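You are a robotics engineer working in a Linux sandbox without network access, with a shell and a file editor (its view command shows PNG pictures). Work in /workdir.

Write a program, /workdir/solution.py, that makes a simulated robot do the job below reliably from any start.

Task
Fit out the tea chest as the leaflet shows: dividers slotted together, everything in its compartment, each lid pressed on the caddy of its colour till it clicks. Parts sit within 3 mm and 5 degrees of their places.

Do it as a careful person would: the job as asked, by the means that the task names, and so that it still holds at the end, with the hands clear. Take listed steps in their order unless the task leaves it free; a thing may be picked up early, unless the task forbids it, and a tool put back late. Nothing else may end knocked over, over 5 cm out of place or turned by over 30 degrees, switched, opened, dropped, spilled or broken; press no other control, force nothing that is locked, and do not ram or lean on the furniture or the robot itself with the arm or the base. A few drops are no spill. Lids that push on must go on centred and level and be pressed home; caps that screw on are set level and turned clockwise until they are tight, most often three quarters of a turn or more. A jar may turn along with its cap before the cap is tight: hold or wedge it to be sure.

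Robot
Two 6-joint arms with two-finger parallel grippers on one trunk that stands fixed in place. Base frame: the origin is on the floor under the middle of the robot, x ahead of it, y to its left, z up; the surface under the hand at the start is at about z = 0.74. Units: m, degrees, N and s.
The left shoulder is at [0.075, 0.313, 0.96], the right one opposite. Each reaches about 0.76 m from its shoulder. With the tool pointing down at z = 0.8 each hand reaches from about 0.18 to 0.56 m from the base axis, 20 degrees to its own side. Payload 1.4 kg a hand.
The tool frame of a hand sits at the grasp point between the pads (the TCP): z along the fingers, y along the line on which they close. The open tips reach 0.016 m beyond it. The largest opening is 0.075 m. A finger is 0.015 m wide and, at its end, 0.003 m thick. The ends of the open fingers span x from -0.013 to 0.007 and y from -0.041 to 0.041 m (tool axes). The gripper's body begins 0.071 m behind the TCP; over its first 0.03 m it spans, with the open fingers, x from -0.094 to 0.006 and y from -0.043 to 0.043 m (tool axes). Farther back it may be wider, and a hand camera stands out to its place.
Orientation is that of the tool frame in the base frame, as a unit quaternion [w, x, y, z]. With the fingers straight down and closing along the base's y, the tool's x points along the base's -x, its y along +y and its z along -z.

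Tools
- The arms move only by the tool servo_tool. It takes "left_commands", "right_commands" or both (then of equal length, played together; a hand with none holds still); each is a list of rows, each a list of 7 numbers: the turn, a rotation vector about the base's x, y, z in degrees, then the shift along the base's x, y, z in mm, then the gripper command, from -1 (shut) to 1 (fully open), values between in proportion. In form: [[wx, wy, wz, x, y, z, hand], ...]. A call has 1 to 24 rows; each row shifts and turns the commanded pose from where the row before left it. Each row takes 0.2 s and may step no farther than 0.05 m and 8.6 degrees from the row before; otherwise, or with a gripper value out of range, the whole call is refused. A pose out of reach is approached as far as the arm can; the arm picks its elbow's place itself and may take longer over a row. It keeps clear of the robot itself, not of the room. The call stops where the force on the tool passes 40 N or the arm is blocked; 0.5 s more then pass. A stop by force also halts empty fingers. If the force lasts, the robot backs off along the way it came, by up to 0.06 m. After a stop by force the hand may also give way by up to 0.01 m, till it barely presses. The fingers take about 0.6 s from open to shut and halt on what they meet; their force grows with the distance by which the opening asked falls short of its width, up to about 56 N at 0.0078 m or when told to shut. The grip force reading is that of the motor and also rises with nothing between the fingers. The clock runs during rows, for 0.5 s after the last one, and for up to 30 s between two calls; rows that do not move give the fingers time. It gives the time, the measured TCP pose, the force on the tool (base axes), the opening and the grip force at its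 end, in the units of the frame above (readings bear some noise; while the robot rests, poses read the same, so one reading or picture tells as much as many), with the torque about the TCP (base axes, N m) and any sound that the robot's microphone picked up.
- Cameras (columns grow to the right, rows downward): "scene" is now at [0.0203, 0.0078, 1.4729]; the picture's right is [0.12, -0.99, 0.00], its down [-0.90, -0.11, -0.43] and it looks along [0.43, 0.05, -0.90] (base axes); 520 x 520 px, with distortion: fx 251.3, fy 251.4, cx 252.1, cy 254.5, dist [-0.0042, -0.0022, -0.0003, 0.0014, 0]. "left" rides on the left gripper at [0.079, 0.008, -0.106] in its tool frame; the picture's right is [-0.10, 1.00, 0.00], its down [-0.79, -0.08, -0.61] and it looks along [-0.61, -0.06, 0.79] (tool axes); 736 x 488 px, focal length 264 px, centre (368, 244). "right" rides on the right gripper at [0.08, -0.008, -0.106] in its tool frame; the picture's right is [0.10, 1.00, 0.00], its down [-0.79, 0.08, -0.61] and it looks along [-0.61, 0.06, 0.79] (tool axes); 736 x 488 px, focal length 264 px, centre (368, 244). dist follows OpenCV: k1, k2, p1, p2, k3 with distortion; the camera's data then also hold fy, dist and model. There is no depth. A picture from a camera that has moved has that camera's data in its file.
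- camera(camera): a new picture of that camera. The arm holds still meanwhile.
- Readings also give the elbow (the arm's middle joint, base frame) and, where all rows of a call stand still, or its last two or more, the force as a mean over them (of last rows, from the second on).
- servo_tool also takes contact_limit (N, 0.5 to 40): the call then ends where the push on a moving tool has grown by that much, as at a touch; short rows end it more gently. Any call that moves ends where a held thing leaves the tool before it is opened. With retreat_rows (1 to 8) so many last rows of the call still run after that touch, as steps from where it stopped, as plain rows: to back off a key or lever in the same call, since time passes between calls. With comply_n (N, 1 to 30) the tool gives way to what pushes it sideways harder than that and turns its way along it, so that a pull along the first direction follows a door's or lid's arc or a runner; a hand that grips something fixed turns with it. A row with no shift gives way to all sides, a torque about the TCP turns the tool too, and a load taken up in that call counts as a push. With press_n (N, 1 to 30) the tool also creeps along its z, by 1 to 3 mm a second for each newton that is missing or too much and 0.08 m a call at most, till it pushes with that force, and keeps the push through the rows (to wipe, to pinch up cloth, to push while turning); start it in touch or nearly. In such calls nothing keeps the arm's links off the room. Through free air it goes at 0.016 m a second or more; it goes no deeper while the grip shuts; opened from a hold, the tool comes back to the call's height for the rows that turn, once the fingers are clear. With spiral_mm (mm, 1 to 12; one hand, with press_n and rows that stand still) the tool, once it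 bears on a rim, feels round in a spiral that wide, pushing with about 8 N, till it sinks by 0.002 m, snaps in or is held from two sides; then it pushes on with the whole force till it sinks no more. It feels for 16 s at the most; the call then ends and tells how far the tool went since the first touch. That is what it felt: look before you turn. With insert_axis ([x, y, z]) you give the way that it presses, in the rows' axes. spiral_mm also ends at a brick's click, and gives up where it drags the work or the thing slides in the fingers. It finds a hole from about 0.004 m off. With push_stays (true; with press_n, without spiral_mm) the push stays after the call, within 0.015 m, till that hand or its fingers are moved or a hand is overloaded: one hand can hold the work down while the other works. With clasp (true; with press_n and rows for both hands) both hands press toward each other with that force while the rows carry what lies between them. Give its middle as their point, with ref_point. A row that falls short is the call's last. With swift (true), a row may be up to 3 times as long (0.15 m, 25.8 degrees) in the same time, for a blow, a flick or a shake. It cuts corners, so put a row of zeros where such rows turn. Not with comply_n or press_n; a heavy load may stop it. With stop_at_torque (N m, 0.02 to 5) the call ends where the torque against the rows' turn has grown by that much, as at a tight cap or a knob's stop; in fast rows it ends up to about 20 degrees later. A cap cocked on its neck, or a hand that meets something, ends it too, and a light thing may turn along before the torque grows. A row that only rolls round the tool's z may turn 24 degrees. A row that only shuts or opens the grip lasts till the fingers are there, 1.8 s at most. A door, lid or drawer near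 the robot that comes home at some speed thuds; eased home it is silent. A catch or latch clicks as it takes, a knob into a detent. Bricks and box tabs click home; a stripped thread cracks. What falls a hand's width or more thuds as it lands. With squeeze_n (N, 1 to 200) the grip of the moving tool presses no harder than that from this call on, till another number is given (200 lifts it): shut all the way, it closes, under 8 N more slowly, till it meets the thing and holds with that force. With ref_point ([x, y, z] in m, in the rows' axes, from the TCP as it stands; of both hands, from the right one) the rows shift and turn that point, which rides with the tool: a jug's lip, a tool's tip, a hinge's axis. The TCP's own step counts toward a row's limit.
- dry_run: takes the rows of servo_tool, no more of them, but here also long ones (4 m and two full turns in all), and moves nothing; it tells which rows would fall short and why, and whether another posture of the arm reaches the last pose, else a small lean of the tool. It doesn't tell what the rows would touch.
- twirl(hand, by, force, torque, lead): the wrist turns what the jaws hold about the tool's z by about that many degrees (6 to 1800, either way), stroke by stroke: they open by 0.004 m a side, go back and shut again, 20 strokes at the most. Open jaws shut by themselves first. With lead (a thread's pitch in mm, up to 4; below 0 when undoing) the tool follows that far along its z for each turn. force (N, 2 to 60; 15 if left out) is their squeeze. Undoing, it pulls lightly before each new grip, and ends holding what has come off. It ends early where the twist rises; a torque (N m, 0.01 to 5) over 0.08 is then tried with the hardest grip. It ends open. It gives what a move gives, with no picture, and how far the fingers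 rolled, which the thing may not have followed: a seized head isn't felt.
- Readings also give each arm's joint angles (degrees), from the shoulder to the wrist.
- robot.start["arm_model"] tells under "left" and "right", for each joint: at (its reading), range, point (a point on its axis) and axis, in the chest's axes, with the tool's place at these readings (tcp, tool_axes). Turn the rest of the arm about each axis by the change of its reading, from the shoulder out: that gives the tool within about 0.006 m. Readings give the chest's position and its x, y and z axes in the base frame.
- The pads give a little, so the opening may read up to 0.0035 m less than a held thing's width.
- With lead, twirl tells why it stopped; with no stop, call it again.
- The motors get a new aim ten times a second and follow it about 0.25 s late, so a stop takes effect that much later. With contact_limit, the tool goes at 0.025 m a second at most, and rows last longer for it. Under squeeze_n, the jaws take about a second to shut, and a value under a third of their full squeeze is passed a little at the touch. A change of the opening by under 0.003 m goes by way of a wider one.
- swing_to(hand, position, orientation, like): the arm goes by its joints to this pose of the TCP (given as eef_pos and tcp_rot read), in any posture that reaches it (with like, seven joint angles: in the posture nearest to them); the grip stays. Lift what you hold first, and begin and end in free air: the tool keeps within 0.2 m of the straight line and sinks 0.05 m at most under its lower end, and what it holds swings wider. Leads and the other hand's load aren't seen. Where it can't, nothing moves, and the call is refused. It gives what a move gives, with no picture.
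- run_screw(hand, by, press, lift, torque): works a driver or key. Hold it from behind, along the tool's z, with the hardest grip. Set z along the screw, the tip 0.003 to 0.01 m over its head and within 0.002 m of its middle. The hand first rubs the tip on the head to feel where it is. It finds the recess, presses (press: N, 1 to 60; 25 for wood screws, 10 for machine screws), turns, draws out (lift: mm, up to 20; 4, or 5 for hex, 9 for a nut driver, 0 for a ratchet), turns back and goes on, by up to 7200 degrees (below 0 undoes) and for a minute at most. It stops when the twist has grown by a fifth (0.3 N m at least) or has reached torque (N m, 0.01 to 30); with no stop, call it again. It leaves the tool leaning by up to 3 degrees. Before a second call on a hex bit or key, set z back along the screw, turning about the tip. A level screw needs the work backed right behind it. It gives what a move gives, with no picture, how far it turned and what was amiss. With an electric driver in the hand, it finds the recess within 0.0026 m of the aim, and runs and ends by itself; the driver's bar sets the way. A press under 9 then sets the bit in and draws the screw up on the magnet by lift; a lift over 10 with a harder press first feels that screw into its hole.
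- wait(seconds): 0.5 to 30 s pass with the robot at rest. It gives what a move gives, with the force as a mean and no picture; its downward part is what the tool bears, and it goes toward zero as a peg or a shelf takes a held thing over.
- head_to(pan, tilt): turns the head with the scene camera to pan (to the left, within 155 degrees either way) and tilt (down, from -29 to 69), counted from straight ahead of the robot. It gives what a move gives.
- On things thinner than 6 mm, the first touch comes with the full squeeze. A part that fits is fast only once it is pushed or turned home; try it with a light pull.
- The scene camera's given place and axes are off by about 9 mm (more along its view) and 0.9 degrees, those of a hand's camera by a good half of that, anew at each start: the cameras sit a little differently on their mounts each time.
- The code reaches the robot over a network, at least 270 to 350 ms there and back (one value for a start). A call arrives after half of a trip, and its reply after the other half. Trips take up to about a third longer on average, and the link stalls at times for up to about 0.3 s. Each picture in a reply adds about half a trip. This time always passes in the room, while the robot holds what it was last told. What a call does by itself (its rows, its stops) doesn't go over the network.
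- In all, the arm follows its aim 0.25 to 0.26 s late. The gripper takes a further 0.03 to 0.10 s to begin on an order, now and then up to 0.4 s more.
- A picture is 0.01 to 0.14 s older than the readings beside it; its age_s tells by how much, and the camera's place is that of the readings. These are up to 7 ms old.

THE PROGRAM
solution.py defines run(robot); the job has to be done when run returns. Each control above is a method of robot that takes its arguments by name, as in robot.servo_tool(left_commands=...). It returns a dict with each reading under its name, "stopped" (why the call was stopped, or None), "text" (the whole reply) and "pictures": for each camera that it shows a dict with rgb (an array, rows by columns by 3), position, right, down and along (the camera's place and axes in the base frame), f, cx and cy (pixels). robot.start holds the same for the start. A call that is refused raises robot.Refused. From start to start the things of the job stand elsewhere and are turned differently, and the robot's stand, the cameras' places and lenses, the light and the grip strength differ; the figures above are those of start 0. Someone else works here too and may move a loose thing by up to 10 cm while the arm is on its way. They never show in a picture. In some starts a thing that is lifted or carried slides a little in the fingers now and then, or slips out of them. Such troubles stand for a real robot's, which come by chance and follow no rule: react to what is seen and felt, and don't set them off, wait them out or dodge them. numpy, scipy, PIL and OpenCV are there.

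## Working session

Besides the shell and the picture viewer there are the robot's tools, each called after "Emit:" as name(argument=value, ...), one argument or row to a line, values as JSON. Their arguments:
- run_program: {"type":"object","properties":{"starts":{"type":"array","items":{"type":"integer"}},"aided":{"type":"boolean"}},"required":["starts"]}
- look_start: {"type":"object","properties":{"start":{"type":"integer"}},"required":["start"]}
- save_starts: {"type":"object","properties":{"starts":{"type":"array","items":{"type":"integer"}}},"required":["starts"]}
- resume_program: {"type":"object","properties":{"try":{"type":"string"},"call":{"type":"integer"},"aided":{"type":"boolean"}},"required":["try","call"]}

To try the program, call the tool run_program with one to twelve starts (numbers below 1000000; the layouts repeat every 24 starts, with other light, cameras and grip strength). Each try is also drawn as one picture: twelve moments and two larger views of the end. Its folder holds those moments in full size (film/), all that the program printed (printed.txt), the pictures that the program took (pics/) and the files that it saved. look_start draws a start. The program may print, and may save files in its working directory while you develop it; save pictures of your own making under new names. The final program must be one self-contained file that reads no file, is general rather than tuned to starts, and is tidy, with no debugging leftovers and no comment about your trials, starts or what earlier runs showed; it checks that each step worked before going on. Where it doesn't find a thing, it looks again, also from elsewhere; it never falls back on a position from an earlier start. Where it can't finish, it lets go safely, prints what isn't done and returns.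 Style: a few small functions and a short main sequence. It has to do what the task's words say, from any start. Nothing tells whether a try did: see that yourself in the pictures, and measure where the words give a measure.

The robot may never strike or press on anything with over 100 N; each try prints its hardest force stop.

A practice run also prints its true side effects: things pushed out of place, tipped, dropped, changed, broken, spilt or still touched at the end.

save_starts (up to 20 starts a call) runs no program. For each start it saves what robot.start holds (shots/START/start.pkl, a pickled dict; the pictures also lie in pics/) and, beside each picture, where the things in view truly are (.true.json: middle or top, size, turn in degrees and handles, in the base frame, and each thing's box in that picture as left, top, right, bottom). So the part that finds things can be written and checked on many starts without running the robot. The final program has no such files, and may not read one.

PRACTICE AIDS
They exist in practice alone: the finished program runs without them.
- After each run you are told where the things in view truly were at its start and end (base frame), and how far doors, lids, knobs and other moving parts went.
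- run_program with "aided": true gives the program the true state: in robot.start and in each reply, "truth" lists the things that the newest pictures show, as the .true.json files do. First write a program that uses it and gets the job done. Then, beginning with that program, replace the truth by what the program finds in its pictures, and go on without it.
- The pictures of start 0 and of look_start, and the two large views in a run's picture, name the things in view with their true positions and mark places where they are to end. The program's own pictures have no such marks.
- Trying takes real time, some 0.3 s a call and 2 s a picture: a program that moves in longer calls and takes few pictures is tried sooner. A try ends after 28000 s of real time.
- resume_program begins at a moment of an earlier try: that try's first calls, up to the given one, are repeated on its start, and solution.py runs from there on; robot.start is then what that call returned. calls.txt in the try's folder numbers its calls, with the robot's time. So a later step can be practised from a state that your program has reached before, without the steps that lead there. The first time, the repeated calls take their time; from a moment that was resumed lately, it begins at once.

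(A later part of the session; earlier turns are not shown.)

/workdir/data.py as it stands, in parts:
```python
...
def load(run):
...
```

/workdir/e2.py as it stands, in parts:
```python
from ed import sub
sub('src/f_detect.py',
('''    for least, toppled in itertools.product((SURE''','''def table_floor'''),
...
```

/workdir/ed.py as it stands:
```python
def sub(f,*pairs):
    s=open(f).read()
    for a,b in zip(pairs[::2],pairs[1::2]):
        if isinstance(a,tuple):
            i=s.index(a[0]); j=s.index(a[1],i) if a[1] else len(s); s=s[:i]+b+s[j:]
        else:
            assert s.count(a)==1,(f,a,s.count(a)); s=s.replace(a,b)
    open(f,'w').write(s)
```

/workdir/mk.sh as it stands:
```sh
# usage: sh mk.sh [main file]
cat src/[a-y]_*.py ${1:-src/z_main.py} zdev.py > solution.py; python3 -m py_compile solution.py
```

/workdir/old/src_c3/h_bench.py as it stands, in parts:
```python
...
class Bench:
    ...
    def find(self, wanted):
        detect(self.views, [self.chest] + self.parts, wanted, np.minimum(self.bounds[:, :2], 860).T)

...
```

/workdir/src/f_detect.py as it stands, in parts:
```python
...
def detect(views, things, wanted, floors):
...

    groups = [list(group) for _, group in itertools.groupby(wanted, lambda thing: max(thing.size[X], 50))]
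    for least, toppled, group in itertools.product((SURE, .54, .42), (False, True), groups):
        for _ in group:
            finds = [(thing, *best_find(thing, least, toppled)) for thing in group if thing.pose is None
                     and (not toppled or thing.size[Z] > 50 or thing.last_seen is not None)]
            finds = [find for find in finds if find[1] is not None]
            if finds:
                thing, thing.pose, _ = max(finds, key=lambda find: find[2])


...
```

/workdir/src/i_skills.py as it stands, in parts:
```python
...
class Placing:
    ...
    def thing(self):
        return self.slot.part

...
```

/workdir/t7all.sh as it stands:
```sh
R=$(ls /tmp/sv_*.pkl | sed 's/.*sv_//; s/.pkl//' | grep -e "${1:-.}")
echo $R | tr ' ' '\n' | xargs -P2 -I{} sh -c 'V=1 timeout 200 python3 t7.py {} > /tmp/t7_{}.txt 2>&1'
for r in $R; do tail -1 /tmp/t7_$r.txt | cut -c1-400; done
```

View /workdir/v/a.png

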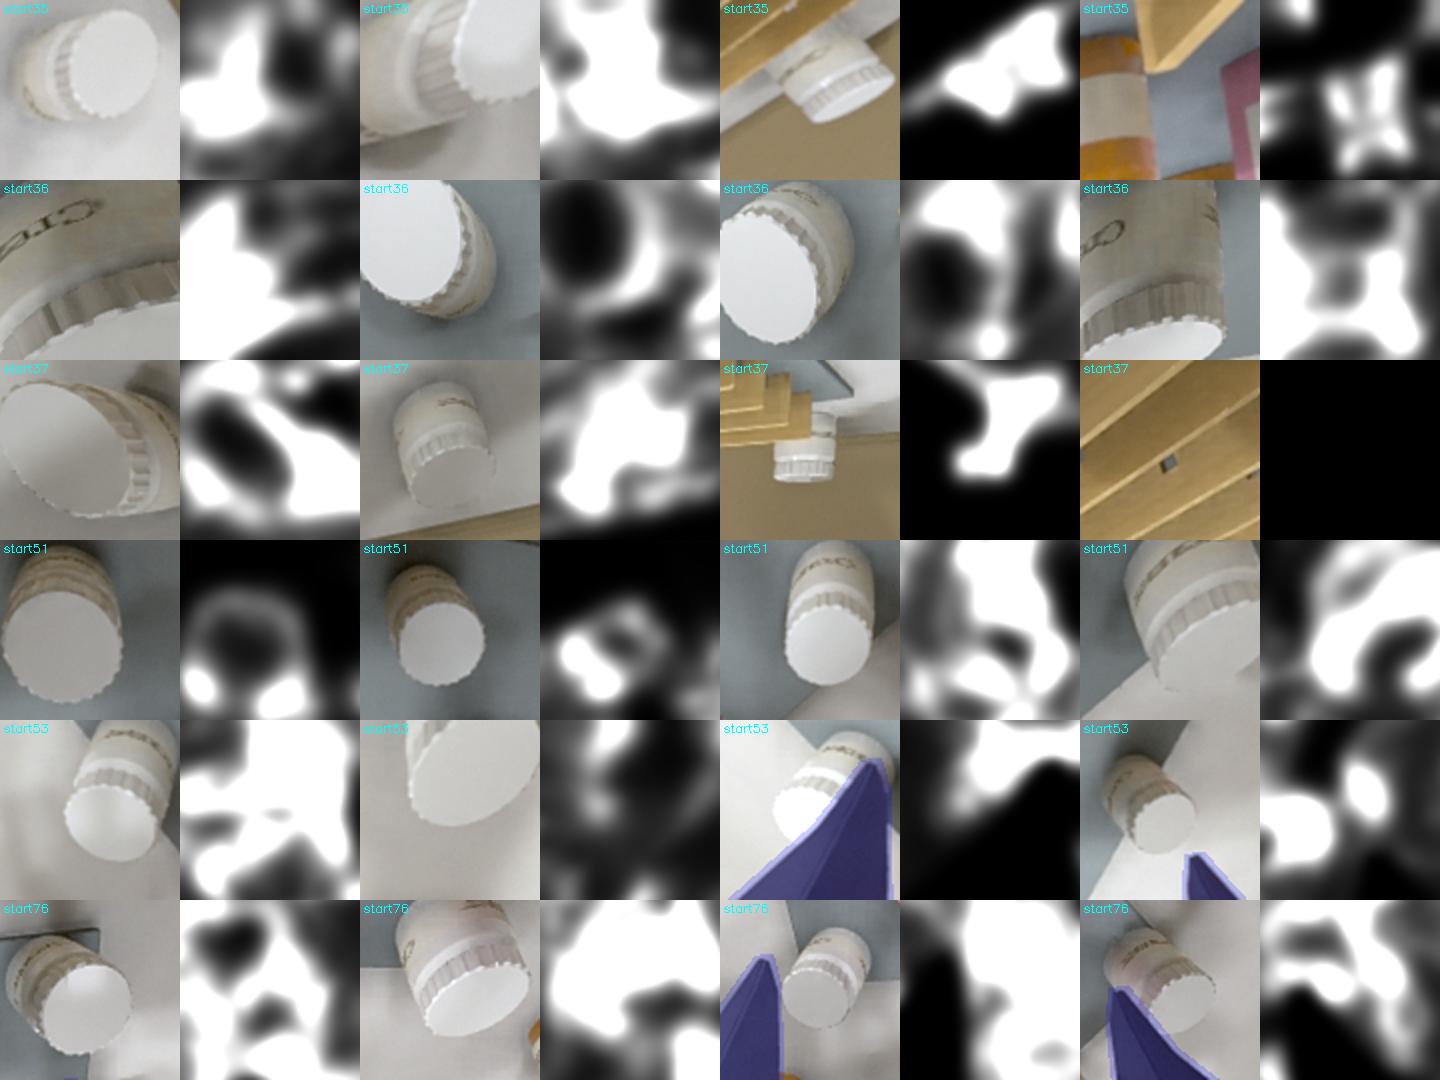

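```bash
cd /workdir; python3 - <<'E'
from ed import sub
sub('src/f_detect.py', """                thing, thing.pose, _ = max(finds, key=lambda find: find[2])""",
"""                thing, thing.pose, _ = max(finds, key=lambda find: find[2] - .1 * (find[0].colour == "white"))""")
E
timeout 300 sh t7all.sh start6; sh mk.sh; python3 - <<'E'
import pickle
L=pickle.load(open('/workdir/layouts.pkl','rb')); print(type(L), len(L))
E
```

```text
009_start6 57s []
012_start6 37s []
<class 'dict'> 24
```

Emit:
run_program(
  starts=[100,95,83,73,60,91,80,87,70,54],
  aided=false,
)

```text
start 100: the program ran to its end; ended at 1368 s after 771 calls; force stops 0; side effects: none; picture: runs/021_start100/film.png
truly, at the start (base frame, m): long divider middle [0.488, 0.146, 0.767], turned 0.0 degrees; short divider middle [0.408, 0.188, 0.767], turned 0.0 degrees; short divider middle [0.408, 0.238, 0.767], turned 0.0 degrees; short divider middle [0.408, 0.288, 0.767], turned 0.0 degrees; short divider middle [0.408, 0.338, 0.767], turned 0.0 degrees; green tea caddy middle [0.691, -0.224, 0.77], turned 119.0 degrees; yellow tea caddy middle [0.454, -0.443, 0.778], turned -63.0 degrees; red tea caddy middle [0.577, -0.522, 0.775], turned -5.0 degrees; blue tea caddy middle [0.6, -0.297, 0.778], turned -90.0 degrees; purple tea caddy middle [0.314, -0.291, 0.774], turned -30.0 degrees; honey jar middle [0.639, 0.252, 0.777], turned 25.0 degrees; creamer jar middle [0.614, 0.352, 0.777], turned -128.0 degrees; pink sugar carton middle [0.531, 0.3, 0.777], turned 116.0 degrees; creamer jar middle [0.462, 0.433, 0.769], turned -130.0 degrees; honey jar middle [0.685, 0.473, 0.769], turned -117.0 degrees; green caddy lid middle [0.778, -0.393, 0.748], turned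 -116.0 degrees
truly, at the end (base frame, m): long divider middle [0.513, -0.067, 0.767], turned -90.0 degrees; short divider middle [0.513, -0.151, 0.767], turned 0.0 degrees; short divider middle [0.513, -0.04, 0.767], turned 0.0 degrees; short divider middle [0.513, -0.095, 0.767], turned 0.0 degrees; short divider middle [0.513, 0.017, 0.767], turned 1.0 degrees; green tea caddy middle [0.541, 0.045, 0.778], turned 171.0 degrees; yellow tea caddy middle [0.542, -0.01, 0.778], turned -2.0 degrees; red tea caddy middle [0.541, -0.068, 0.778], turned 66.0 degrees; blue tea caddy middle [0.54, -0.124, 0.778], turned -51.0 degrees; purple tea caddy middle [0.541, -0.179, 0.778], turned -77.0 degrees; honey jar middle [0.486, -0.178, 0.777], turned -20.0 degrees; creamer jar middle [0.486, -0.012, 0.777], turned 174.0 degrees; pink sugar carton middle [0.485, -0.066, 0.777], turned 90.0 degrees; creamer jar middle [0.486, -0.123, 0.777], turned 108.0 degrees; honey jar middle [0.485, 0.046, 0.777], turned -176.0 degrees; green caddy lid middle [0.541, 0.045, 0.806], turned -68.0 degrees

start 95: the program ran to its end; ended at 2575 s after 1150 calls; force stops 0; side effects: none; picture: runs/021_start95/film.png
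truly, at the start (base frame, m): long divider middle [0.488, 0.146, 0.767], turned 0.0 degrees; short divider middle [0.408, 0.188, 0.767], turned 0.0 degrees; short divider middle [0.408, 0.238, 0.767], turned 0.0 degrees; short divider middle [0.408, 0.288, 0.767], turned 0.0 degrees; short divider middle [0.408, 0.338, 0.767], turned 0.0 degrees; green tea caddy middle [0.395, -0.522, 0.775], turned 129.0 degrees; yellow tea caddy middle [0.496, -0.487, 0.778], turned 46.0 degrees; red tea caddy middle [0.6, -0.467, 0.778], turned -90.0 degrees; blue tea caddy middle [0.316, -0.487, 0.775], turned 98.0 degrees; purple tea caddy middle [0.586, -0.574, 0.77], turned 152.0 degrees; honey jar middle [0.634, 0.35, 0.777], turned 45.0 degrees; creamer jar middle [0.495, 0.452, 0.769], turned -52.0 degrees; pink sugar carton middle [0.626, 0.239, 0.777], turned -52.0 degrees; creamer jar middle [0.517, 0.355, 0.777], turned 99.0 degrees; honey jar middle [0.734, 0.269, 0.769], turned 36.0 degrees; yellow caddy lid middle [0.364, -0.136, 0.748], turned -45.0 degrees
truly, at the end (base frame, m): long divider middle [0.512, -0.067, 0.767], turned -90.0 degrees; short divider middle [0.513, -0.15, 0.767], turned 0.0 degrees; short divider middle [0.512, 0.017, 0.767], turned 0.0 degrees; short divider middle [0.512, -0.094, 0.767], turned 0.0 degrees; short divider middle [0.513, -0.039, 0.767], turned 0.0 degrees; green tea caddy middle [0.541, 0.046, 0.778], turned -124.0 degrees; yellow tea caddy middle [0.541, -0.012, 0.778], turned 98.0 degrees; red tea caddy middle [0.54, -0.068, 0.778], turned -40.0 degrees; blue tea caddy middle [0.54, -0.124, 0.778], turned -102.0 degrees; purple tea caddy middle [0.542, -0.179, 0.778], turned -137.0 degrees; honey jar middle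 [0.485, -0.178, 0.777], turned -22.0 degrees; creamer jar middle [0.485, -0.011, 0.777], turned -100.0 degrees; pink sugar carton middle [0.485, -0.068, 0.777], turned -90.0 degrees; creamer jar middle [0.485, -0.123, 0.777], turned 74.0 degrees; honey jar middle [0.486, 0.044, 0.777], turned 9.0 degrees; green caddy lid middle [0.972, -0.47, 0.748], turned -73.0 degrees
Setback: the green lid was missed.
Setback: the green lid is not to be seen.
Setback: the green lid is not to be seen.
Setback: the green lid is not to be seen.
Setback: the green lid is not to be seen.
Setback: the green lid is not to be seen.
Setback: the green lid is not to be seen.
Setback: the green lid is not to be seen.
Setback: the green lid is not to be seen.
Setback: the green lid is not to be seen.
Setback: the green lid is not to be seen.
Setback: the green lid is not to be seen.
Setback: the green lid is not to be seen.
Setback: the green lid is not to be seen.
Setback: the green lid is not to be seen.
Setback: the green lid is not to be seen.
Setback: the green lid is not to be seen.
Setback: the green lid is not to be seen.
Setback: the green lid is not to be seen.
Setback: the green lid is not to be seen.
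Setback: the green lid is not to be seen.
Setback: the green lid is not to be seen.
Setback: the green lid is not to be seen.
Setback: the green lid is not to be seen.
Setback: the green lid is not to be seen.
Setback: the green lid is not to be seen.
Setback: the white jar has slipped out.
Not done: the green lid at y = 112 mm.

start 83: the program ran to its end; ended at 1329 s after 762 calls; force stops 0; side effects: none; picture: runs/021_start83/film.png
truly, at the start (base frame, m): long divider middle [0.488, 0.246, 0.767], turned 0.0 degrees; short divider middle [0.408, 0.288, 0.767], turned 0.0 degrees; short divider middle [0.408, 0.338, 0.767], turned 0.0 degrees; short divider middle [0.408, 0.388, 0.767], turned 0.0 degrees; short divider middle [0.408, 0.438, 0.767], turned 0.0 degrees; green tea caddy middle [0.523, -0.504, 0.77], turned 122.0 degrees; yellow tea caddy middle [0.479, -0.373, 0.778], turned 26.0 degrees; red tea caddy middle [0.315, -0.441, 0.77], turned -74.0 degrees; blue tea caddy middle [0.6, -0.197, 0.778], turned -90.0 degrees; purple tea caddy middle [0.679, -0.384, 0.77], turned -27.0 degrees; honey jar middle [0.52, 0.346, 0.777], turned 163.0 degrees; creamer jar middle [0.714, 0.449, 0.769], turned -164.0 degrees; pink sugar carton middle [0.525, 0.426, 0.777], turned 53.0 degrees; creamer jar middle [0.436, 0.561, 0.769], turned 33.0 degrees; honey jar middle [0.611, 0.432, 0.777], turned 94.0 degrees; green caddy lid middle [0.315, -0.172, 0.753], turned 42.0 degrees
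truly, at the end (base frame, m): long divider middle [0.513, 0.034, 0.767], turned -90.0 degrees; short divider middle [0.513, -0.05, 0.767], turned 0.0 degrees; short divider middle [0.513, 0.007, 0.767], turned 0.0 degrees; short divider middle [0.513, 0.062, 0.767], turned 0.0 degrees; short divider middle [0.513, 0.118, 0.767], turned 0.0 degrees; green tea caddy middle [0.542, 0.145, 0.778], turned -159.0 degrees; yellow tea caddy middle [0.541, 0.091, 0.778], turned 75.0 degrees; red tea caddy middle [0.54, 0.033, 0.778], turned 27.0 degrees; blue tea caddy middle [0.54, -0.019, 0.778], turned -46.0 degrees; purple tea caddy middle [0.541, -0.078, 0.778], turned 65.0 degrees; honey jar middle [0.485, 0.148, 0.777], turned 127.0 degrees; creamer jar middle [0.486, 0.091, 0.777], turned 105.0 degrees; pink sugar carton middle [0.485, 0.035, 0.777], turned 90.0 degrees; creamer jar middle [0.485, -0.02, 0.777], turned -2.0 degrees; honey jar middle [0.485, -0.077, 0.777], turned 35.0 degrees; green caddy lid middle [0.542, 0.145, 0.806], turned -146.0 degrees

start 73: the program ran to its end; ended at 1636 s after 927 calls; force stops 0; side effects: none; picture: runs/021_start73/film.png
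truly, at the start (base frame, m): long divider middle [0.488, 0.146, 0.767], turned 0.0 degrees; short divider middle [0.408, 0.188, 0.767], turned 0.0 degrees; short divider middle [0.408, 0.238, 0.767], turned 0.0 degrees; short divider middle [0.408, 0.288, 0.767], turned 0.0 degrees; short divider middle [0.408, 0.338, 0.767], turned 0.0 degrees; green tea caddy middle [0.547, -0.567, 0.77], turned 164.0 degrees; yellow tea caddy middle [0.518, -0.466, 0.778], turned 47.0 degrees; red tea caddy middle [0.722, -0.531, 0.77], turned -148.0 degrees; blue tea caddy middle [0.607, -0.457, 0.778], turned 170.0 degrees; purple tea caddy middle [0.528, -0.339, 0.778], turned -90.0 degrees; honey jar middle [0.655, 0.443, 0.769], turned 116.0 degrees; creamer jar middle [0.306, 0.244, 0.769], turned -64.0 degrees; pink sugar carton middle [0.391, 0.463, 0.769], turned -150.0 degrees; creamer jar middle [0.491, 0.431, 0.769], turned 82.0 degrees; honey jar middle [0.705, 0.34, 0.761], turned -81.0 degrees; green caddy lid middle [0.428, -0.517, 0.754], turned -39.0 degrees
truly, at the end (base frame, m): long divider middle [0.513, -0.067, 0.767], turned -90.0 degrees; short divider middle [0.513, -0.151, 0.767], turned 0.0 degrees; short divider middle [0.513, 0.017, 0.767], turned 0.0 degrees; short divider middle [0.513, -0.095, 0.767], turned 0.0 degrees; short divider middle [0.513, -0.04, 0.767], turned 0.0 degrees; green tea caddy middle [0.542, 0.047, 0.778], turned -17.0 degrees; yellow tea caddy middle [0.539, -0.012, 0.778], turned 93.0 degrees; red tea caddy middle [0.54, -0.068, 0.778], turned -116.0 degrees; blue tea caddy middle [0.54, -0.125, 0.778], turned -137.0 degrees; purple tea caddy middle [0.541, -0.179, 0.778], turned -52.0 degrees; honey jar middle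 [0.484, -0.179, 0.777], turned 65.0 degrees; creamer jar middle [0.485, -0.123, 0.777], turned -177.0 degrees; pink sugar carton middle [0.485, -0.067, 0.777], turned 91.0 degrees; creamer jar middle [0.484, -0.011, 0.777], turned 19.0 degrees; honey jar middle [0.485, 0.045, 0.777], turned -102.0 degrees; green caddy lid middle [0.542, 0.047, 0.806], turned 74.0 degrees
Setback: the green caddy has slipped out.
Setback: the green caddy has slipped out.
Setback: something holds the left hand up.
Setback: the yellow caddy is not where it was.
Setback: the amber jar has slipped out.

start 60: the program ran to its end; ended at 1280 s after 717 calls; force stops 0; side effects: none; picture: runs/021_start60/film.png
truly, at the start (base frame, m): long divider middle [0.488, 0.146, 0.767], turned 0.0 degrees; short divider middle [0.408, 0.188, 0.767], turned 0.0 degrees; short divider middle [0.408, 0.238, 0.767], turned 0.0 degrees; short divider middle [0.408, 0.288, 0.767], turned 0.0 degrees; short divider middle [0.408, 0.338, 0.767], turned 0.0 degrees; green tea caddy middle [0.67, -0.458, 0.77], turned 7.0 degrees; yellow tea caddy middle [0.573, -0.558, 0.77], turned -88.0 degrees; red tea caddy middle [0.785, -0.42, 0.77], turned -59.0 degrees; blue tea caddy middle [0.6, -0.297, 0.778], turned -90.0 degrees; purple tea caddy middle [0.528, -0.339, 0.778], turned -90.0 degrees; honey jar middle [0.664, 0.228, 0.773], turned -64.0 degrees; creamer jar middle [0.513, 0.225, 0.777], turned -9.0 degrees; pink sugar carton middle [0.418, 0.413, 0.769], turned -141.0 degrees; creamer jar middle [0.673, 0.426, 0.769], turned -109.0 degrees; honey jar middle [0.511, 0.344, 0.777], turned -90.0 degrees; green caddy lid middle [0.322, -0.498, 0.753], turned -174.0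 degrees
truly, at the end (base frame, m): long divider middle [0.515, -0.067, 0.767], turned 90.0 degrees; short divider middle [0.515, -0.151, 0.767], turned 0.0 degrees; short divider middle [0.516, 0.016, 0.767], turned 0.0 degrees; short divider middle [0.515, -0.095, 0.767], turned 0.0 degrees; short divider middle [0.516, -0.039, 0.767], turned -1.0 degrees; green tea caddy middle [0.543, 0.045, 0.778], turned 71.0 degrees; yellow tea caddy middle [0.542, -0.013, 0.778], turned -17.0 degrees; red tea caddy middle [0.542, -0.067, 0.778], turned -34.0 degrees; blue tea caddy middle [0.541, -0.124, 0.778], turned -56.0 degrees; purple tea caddy middle [0.542, -0.179, 0.778], turned -43.0 degrees; honey jar middle [0.488, 0.046, 0.777], turned -138.0 degrees; creamer jar middle [0.486, -0.124, 0.777], turned -141.0 degrees; pink sugar carton middle [0.487, -0.067, 0.777], turned 179.0 degrees; creamer jar middle [0.488, -0.011, 0.777], turned -167.0 degrees; honey jar middle [0.485, -0.178, 0.777], turned -169.0 degrees; green caddy lid middle [0.543, 0.045, 0.806], turned -15.0 degrees
Setback: the pink carton has caught on an edge.

start 91: the program ran to its end; ended at 1522 s after 865 calls; force stops 0; side effects: none; picture: runs/021_start91/film.png
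truly, at the start (base frame, m): long divider middle [0.538, 0.096, 0.767], turned 0.0 degrees; short divider middle [0.458, 0.138, 0.767], turned 0.0 degrees; short divider middle [0.458, 0.188, 0.767], turned 0.0 degrees; short divider middle [0.458, 0.238, 0.767], turned 0.0 degrees; short divider middle [0.458, 0.288, 0.767], turned 0.0 degrees; green tea caddy middle [0.414, -0.577, 0.774], turned 22.0 degrees; yellow tea caddy middle [0.706, -0.607, 0.77], turned -57.0 degrees; red tea caddy middle [0.797, -0.386, 0.77], turned 7.0 degrees; blue tea caddy middle [0.52, -0.641, 0.77], turned -16.0 degrees; purple tea caddy middle [0.368, -0.46, 0.775], turned 79.0 degrees; honey jar middle [0.671, 0.285, 0.777], turned 96.0 degrees; creamer jar middle [0.732, 0.183, 0.769], turned -160.0 degrees; pink sugar carton middle [0.568, 0.201, 0.777], turned -20.0 degrees; creamer jar middle [0.54, 0.398, 0.769], turned 168.0 degrees; honey jar middle [0.728, 0.391, 0.769], turned 114.0 degrees; green caddy lid middle [0.511, -0.54, 0.756], turned 22.0 degrees
truly, at the end (base frame, m): long divider middle [0.563, -0.117, 0.767], turned 90.0 degrees; short divider middle [0.563, -0.201, 0.767], turned 0.0 degrees; short divider middle [0.563, -0.144, 0.767], turned 0.0 degrees; short divider middle [0.563, -0.032, 0.767], turned 0.0 degrees; short divider middle [0.563, -0.089, 0.767], turned 0.0 degrees; green tea caddy middle [0.59, -0.006, 0.778], turned 126.0 degrees; yellow tea caddy middle [0.59, -0.062, 0.778], turned 56.0 degrees; red tea caddy middle [0.591, -0.117, 0.778], turned 28.0 degrees; blue tea caddy middle [0.591, -0.173, 0.778], turned 75.0 degrees; purple tea caddy middle [0.59, -0.229, 0.778], turned -137.0 degrees; honey jar middle [0.535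, -0.229, 0.777], turned 20.0 degrees; creamer jar middle [0.534, -0.06, 0.777], turned 172.0 degrees; pink sugar carton middle [0.534, -0.117, 0.777], turned -90.0 degrees; creamer jar middle [0.536, -0.173, 0.777], turned 129.0 degrees; honey jar middle [0.536, -0.005, 0.777], turned 64.0 degrees; green caddy lid middle [0.59, -0.006, 0.806], turned 88.0 degrees
Setback: the yellow lid has not clicked.
Setback: the yellow lid has not clicked.
Setback: the yellow lid has shifted in the fingers.
Setback: the right hand has no way to put the yellow lid down.
Setback: the right hand has no way to put the yellow lid down.
Setback: the right hand has no way to put the yellow lid down.
Setback: the right hand has no way to put the yellow lid down.
Setback: the right hand has no way to put the yellow lid down.
Setback: the right hand has no way to put the yellow lid down.
Setback: the right hand has no way to put the yellow lid down.

start 80: the program ran to its end; ended at 1618 s after 903 calls; force stops 0; side effects: none; picture: runs/021_start80/film.png
truly, at the start (base frame, m): long divider middle [0.488, 0.096, 0.767], turned 0.0 degrees; short divider middle [0.408, 0.138, 0.767], turned 0.0 degrees; short divider middle [0.408, 0.188, 0.767], turned 0.0 degrees; short divider middle [0.408, 0.238, 0.767], turned 0.0 degrees; short divider middle [0.408, 0.288, 0.767], turned 0.0 degrees; green tea caddy middle [0.505, -0.491, 0.778], turned 92.0 degrees; yellow tea caddy middle [0.804, -0.436, 0.77], turned 28.0 degrees; red tea caddy middle [0.468, -0.602, 0.77], turned -23.0 degrees; blue tea caddy middle [0.679, -0.513, 0.77], turned 98.0 degrees; purple tea caddy middle [0.606, -0.538, 0.778], turned 24.0 degrees; honey jar middle [0.662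, -0.143, 0.769], turned -97.0 degrees; creamer jar middle [0.606, 0.364, 0.769], turned 170.0 degrees; pink sugar carton middle [0.684, 0.373, 0.769], turned 150.0 degrees; creamer jar middle [0.485, 0.364, 0.769], turned -86.0 degrees; honey jar middle [0.302, 0.179, 0.769], turned -179.0 degrees; green caddy lid middle [0.59, -0.65, 0.748], turned -169.0 degrees
truly, at the end (base frame, m): long divider middle [0.517, -0.116, 0.767], turned 90.0 degrees; short divider middle [0.517, -0.2, 0.767], turned 0.0 degrees; short divider middle [0.517, -0.143, 0.767], turned 0.0 degrees; short divider middle [0.517, -0.032, 0.767], turned 0.0 degrees; short divider middle [0.517, -0.087, 0.767], turned 0.0 degrees; green tea caddy middle [0.543, -0.004, 0.778], turned 158.0 degrees; yellow tea caddy middle [0.543, -0.06, 0.778], turned 32.0 degrees; red tea caddy middle [0.544, -0.116, 0.778], turned 18.0 degrees; blue tea caddy middle [0.543, -0.173, 0.778], turned -157.0 degrees; purple tea caddy middle [0.543, -0.228, 0.778], turned 88.0 degrees; honey jar middle [0.488, -0.005, 0.777], turned -65.0 degrees; creamer jar middle [0.489, -0.059, 0.777], turned 116.0 degrees; pink sugar carton middle [0.489, -0.116, 0.777], turned -1.0 degrees; creamer jar middle [0.487, -0.173, 0.777], turned -150.0 degrees; honey jar middle [0.488, -0.227, 0.777], turned 148.0 degrees; green caddy lid middle [0.543, -0.004, 0.806], turned -86.0 degrees
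Setback: the blue lid has not clicked.
Setback: something holds the right hand up.
Setback: the blue lid has not clicked.
Setback: the blue lid has not clicked.
Setback: the blue lid has not clicked.
Setback: the blue lid has not clicked.
Setback: the blue lid has not clicked.
Setback: the fingers do not get round the pink carton.

start 87: the program ran to its end; ended at 4904 s after 1853 calls; force stops 0; side effects: lid yellow on the floor; tin blue on the floor; picture: runs/021_start87/film.png
truly, at the start (base frame, m): long divider middle [0.488, 0.096, 0.767], turned 0.0 degrees; short divider middle [0.408, 0.138, 0.767], turned 0.0 degrees; short divider middle [0.408, 0.188, 0.767], turned 0.0 degrees; short divider middle [0.408, 0.238, 0.767], turned 0.0 degrees; short divider middle [0.408, 0.288, 0.767], turned 0.0 degrees; green tea caddy middle [0.6, -0.432, 0.778], turned -90.0 degrees; yellow tea caddy middle [0.521, -0.61, 0.77], turned 87.0 degrees; red tea caddy middle [0.611, -0.552, 0.778], turned 124.0 degrees; blue tea caddy middle [0.525, -0.513, 0.778], turned 121.0 degrees; purple tea caddy middle [0.775, -0.535, 0.77], turned -116.0 degrees; honey jar middle [0.718, 0.272, 0.769], turned -174.0 degrees; creamer jar middle [0.629, 0.383, 0.761], turned 178.0 degrees; pink sugar carton middle [0.455, 0.379, 0.769], turned 88.0 degrees; creamer jar middle [0.384, 0.414, 0.769], turned 176.0 degrees; honey jar middle [0.309, 0.308, 0.772], turned -2.0 degrees; green caddy lid middle [0.4, -0.573, 0.753], turned -167.0 degrees
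truly, at the end (base frame, m): long divider middle [0.512, -0.117, 0.767], turned 90.0 degrees; short divider middle [0.512, -0.201, 0.767], turned 0.0 degrees; short divider middle [0.512, -0.145, 0.767], turned 0.0 degrees; short divider middle [0.512, -0.033, 0.767], turned 0.0 degrees; short divider middle [0.512, -0.088, 0.767], turned 0.0 degrees; green tea caddy middle [0.541, -0.004, 0.778], turned -30.0 degrees; yellow tea caddy middle [0.54, -0.062, 0.778], turned 156.0 degrees; red tea caddy middle [0.54, -0.116, 0.778], turned -167.0 degrees; purple tea caddy middle [0.541, -0.231, 0.778], turned -57.0 degrees; honey jar middle [0.483, -0.004, 0.777], turned 115.0 degrees; creamer jar middle [0.483, -0.06, 0.777], turned -57.0 degrees; pink sugar carton middle [0.485, -0.117, 0.777], turned 89.0 degrees; creamer jar middle [0.484, -0.174, 0.777], turned 149.0 degrees; honey jar middle [0.484, -0.229, 0.777], turned 6.0 degrees; green caddy lid middle [0.541, -0.004, 0.806], turned -49.0 degrees; yellow caddy lid middle [0.421, -0.313, 0.008], turned 175.0 degrees
e seen.
Setback: the blue caddy is not to be seen.
Setback: the blue caddy is not to be seen.
Setback: the blue caddy is not to be seen.
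Setback: the blue caddy is not to be seen.
Setback: the blue caddy is not to be seen.
Setback: the blue caddy is not to be seen.
Setback: the blue caddy is not to be seen.
Setback: the blue caddy is not to be seen.
Setback: the blue caddy is not to be seen.
Setback: the green lid is not to be seen in the fingers.
Setback: the green lid is not to be seen in the fingers.
Setback: the green lid is not to be seen in the fingers.
Setback: the green lid is not to be seen in the fingers.
Setback: the green lid is not to be seen in the fingers.
Setback: the green lid is not to be seen in the fingers.
Setback: the green lid is not to be seen in the fingers.
Setback: the green lid is not to be seen in the fingers.
Setback: the green lid is not to be seen in the fingers.
Setback: the green lid is not to be seen in the fingers.
Setback: the yellow lid is not to be seen.
Setback: the yellow lid is not to be seen.
Setback: the yellow lid is not to be seen.
Setback: the yellow lid is not to be seen.
Setback: the yellow lid is not to be seen.
Setback: the yellow lid is not to be seen.
Setback: the yellow lid is not to be seen.
Setback: the yellow lid is not to be seen.
Setback: the yellow lid is not to be seen.
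Setback: the yellow lid is not to be seen.
Setback: the red lid is not where it was.
Setback: the blue caddy is not to be seen.
Setback: the blue caddy is not to be seen.
Setback: the blue caddy is not to be seen.
Setback: the blue caddy is not to be seen.
Setback: the blue caddy is not to be seen.
Setback: the blue caddy is not to be seen.
Setback: the yellow lid is not to be seen.
Setback: the yellow lid is not to be seen.
Setback: the yellow lid is not to be seen.
Setback: the yellow lid is not to be seen.
Setback: the yellow lid is not to be seen.
Setback: the yellow lid is not to be seen.
Setback: the yellow lid is not to be seen.
Setback: the yellow lid is not to be seen.
Setback: the yellow lid is not to be seen.
Setback: the yellow lid is not to be seen.
Setback: the yellow lid is not to be seen.
Setback: the yellow lid is not to be seen.
Setback: the yellow lid is not to be seen.
Setback: the yellow lid is not to be seen.
Setback: the yellow lid is not to be seen.
Setback: the yellow lid is not to be seen.
Not done: the blue caddy at y = -56 mm.
Not done: the yellow lid at y = 56 mm.
Not done: the blue lid at y = -56 mm.

start 70: the program ran to its end; ended at 1822 s after 1031 calls; force stops 1, the hardest at 40 N; side effects: chest milk b is still touched; picture: runs/021_start70/film.png
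truly, at the start (base frame, m): long divider middle [0.488, 0.346, 0.767], turned 0.0 degrees; short divider middle [0.408, 0.388, 0.767], turned 0.0 degrees; short divider middle [0.408, 0.438, 0.767], turned 0.0 degrees; short divider middle [0.408, 0.488, 0.767], turned 0.0 degrees; short divider middle [0.408, 0.538, 0.767], turned 0.0 degrees; green tea caddy middle [0.705, -0.251, 0.77], turned -31.0 degrees; yellow tea caddy middle [0.467, -0.245, 0.778], turned 157.0 degrees; red tea caddy middle [0.531, -0.377, 0.77], turned 126.0 degrees; blue tea caddy middle [0.597, -0.097, 0.778], turned -90.0 degrees; purple tea caddy middle [0.609, -0.37, 0.77], turned -82.0 degrees; honey jar middle [0.48, 0.632, 0.769], turned -110.0 degrees; creamer jar middle [0.712, 0.561, 0.769], turned 133.0 degrees; pink sugar carton middle [0.661, 0.419, 0.774], turned 43.0 degrees; creamer jar middle [0.37, 0.178, 0.769], turned -118.0 degrees; honey jar middle [0.371, 0.635, 0.769], turned -77.0 degrees; green caddy lid middle [0.381, -0.24, 0.756], turned -25.0 degrees
truly, at the end (base frame, m): long divider middle [0.485, 0.046, 0.767], turned -89.0 degrees; short divider middle [0.486, -0.038, 0.767], turned 1.0 degrees; short divider middle [0.485, 0.018, 0.767], turned 1.0 degrees; short divider middle [0.484, 0.075, 0.767], turned 1.0 degrees; short divider middle [0.484, 0.13, 0.767], turned 1.0 degrees; green tea caddy middle [0.51, 0.156, 0.778], turned 17.0 degrees; yellow tea caddy middle [0.512, 0.103, 0.778], turned 101.0 degrees; red tea caddy middle [0.515, 0.049, 0.778], turned -146.0 degrees; blue tea caddy middle [0.511, -0.011, 0.778], turned -55.0 degrees; purple tea caddy middle [0.513, -0.066, 0.778], turned -30.0 degrees; pink sugar carton middle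 [0.457, 0.049, 0.777], turned 1.0 degrees; creamer jar middle [0.462, 0.138, 0.815], turned -158.0 degrees; honey jar middle [0.459, -0.065, 0.777], turned -147.0 degrees; green caddy lid middle [0.51, 0.156, 0.806], turned 40.0 degrees; yellow caddy lid middle [0.512, 0.103, 0.806], turned 82.0 degrees; red caddy lid middle [0.441, -0.009, 0.772], turned 87.0 degrees
Setback: the yellow caddy has slipped out.
Setback: the yellow caddy is out of reach.
Setback: the yellow caddy is out of reach.
Setback: the yellow caddy is out of reach.
Setback: the yellow caddy is out of reach.
Setback: the yellow caddy is out of reach.
Setback: the yellow caddy is out of reach.
Setback: the yellow caddy is out of reach.
Setback: the yellow caddy is out of reach.
Setback: the yellow caddy is out of reach.
Setback: the yellow caddy is out of reach.
Setback: the yellow caddy is out of reach.
Setback: something holds the left hand up.
Setback: something holds the left hand up.
Setback: something holds the left hand up.
Setback: something holds the left hand up.
Setback: something holds the left hand up.
Setback: something holds the left hand up.
Setback: something holds the left hand up.
Setback: something holds the left hand up.
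Setback: something holds the left hand up.
Setback: something holds the left hand up.
Setback: the yellow caddy was missed.
Setback: the left arm did not get where it was sent.
Setback: the left arm did not get where it was sent.
Setback: the chest is not where it was.
Setback: something holds the left hand up.
Setback: something holds the left hand up.
Setback: something holds the left hand up.
Setback: something holds the left hand up.
Setback: something holds the left hand up.
Setback: something holds the left hand up.
Setback: something holds the left hand up.
Setback: something holds the left hand up.
Setback: something holds the left hand up.
Setback: the left arm fell short: stopped in row 9 (left hand): the force on the tool passed its limit at 40 N (the readings are from after the stop); the commanded pose is now the measured one.
Setback: something holds the left hand up.
Setback: something holds the left hand up.
Setback: something holds the left hand up.
Not done: the white jar at y = -56 mm.
Not done: the white jar at y = 56 mm.
Not done: the amber jar at y = 112 mm.

start 54: the program ran to its end; ended at 1721 s after 999 calls; force stops 0; side effects: none; picture: runs/021_start54/film.png
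truly, at the start (base frame, m): long divider middle [0.538, 0.096, 0.767], turned 0.0 degrees; short divider middle [0.458, 0.138, 0.767], turned 0.0 degrees; short divider middle [0.458, 0.188, 0.767], turned 0.0 degrees; short divider middle [0.458, 0.238, 0.767], turned 0.0 degrees; short divider middle [0.458, 0.288, 0.767], turned 0.0 degrees; green tea caddy middle [0.716, -0.484, 0.774], turned 179.0 degrees; yellow tea caddy middle [0.53, -0.652, 0.77], turned -79.0 degrees; red tea caddy middle [0.592, -0.543, 0.778], turned 87.0 degrees; blue tea caddy middle [0.339, -0.231, 0.77], turned -133.0 degrees; purple tea caddy middle [0.578, -0.389, 0.778], turned -90.0 degrees; honey jar middle [0.465, 0.367, 0.769], turned 119.0 degrees; creamer jar middle [0.714, 0.287, 0.773], turned -143.0 degrees; pink sugar carton middle [0.56, 0.339, 0.774], turned -173.0 degrees; creamer jar middle [0.767, 0.177, 0.769], turned 64.0 degrees; honey jar middle [0.721, 0.392, 0.769], turned 0.0 degrees; green caddy lid middle [0.498, -0.517, 0.756], turned 180.0 degrees
truly, at the end (base frame, m): long divider middle [0.565, -0.117, 0.767], turned 90.0 degrees; short divider middle [0.566, -0.201, 0.767], turned 0.0 degrees; short divider middle [0.565, -0.145, 0.767], turned 0.0 degrees; short divider middle [0.564, -0.033, 0.767], turned 0.0 degrees; short divider middle [0.565, -0.089, 0.767], turned 0.0 degrees; green tea caddy middle [0.591, -0.006, 0.778], turned -145.0 degrees; yellow tea caddy middle [0.591, -0.063, 0.778], turned 6.0 degrees; red tea caddy middle [0.595, -0.119, 0.778], turned 168.0 degrees; blue tea caddy middle [0.593, -0.174, 0.778], turned -117.0 degrees; purple tea caddy middle [0.593, -0.229, 0.778], turned -51.0 degrees; honey jar middle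 [0.536, -0.229, 0.777], turned 29.0 degrees; creamer jar middle [0.538, -0.173, 0.777], turned 101.0 degrees; pink sugar carton middle [0.537, -0.118, 0.777], turned 90.0 degrees; creamer jar middle [0.537, -0.062, 0.777], turned 47.0 degrees; honey jar middle [0.535, -0.004, 0.777], turned -99.0 degrees; green caddy lid middle [0.591, -0.006, 0.806], turned -123.0 degrees
Setback: something holds the right hand up.
Setback: the purple caddy is not where it was.
Setback: the amber jar has slipped out.
Not done: the yellow closed caddy at y = 56 mm.
```

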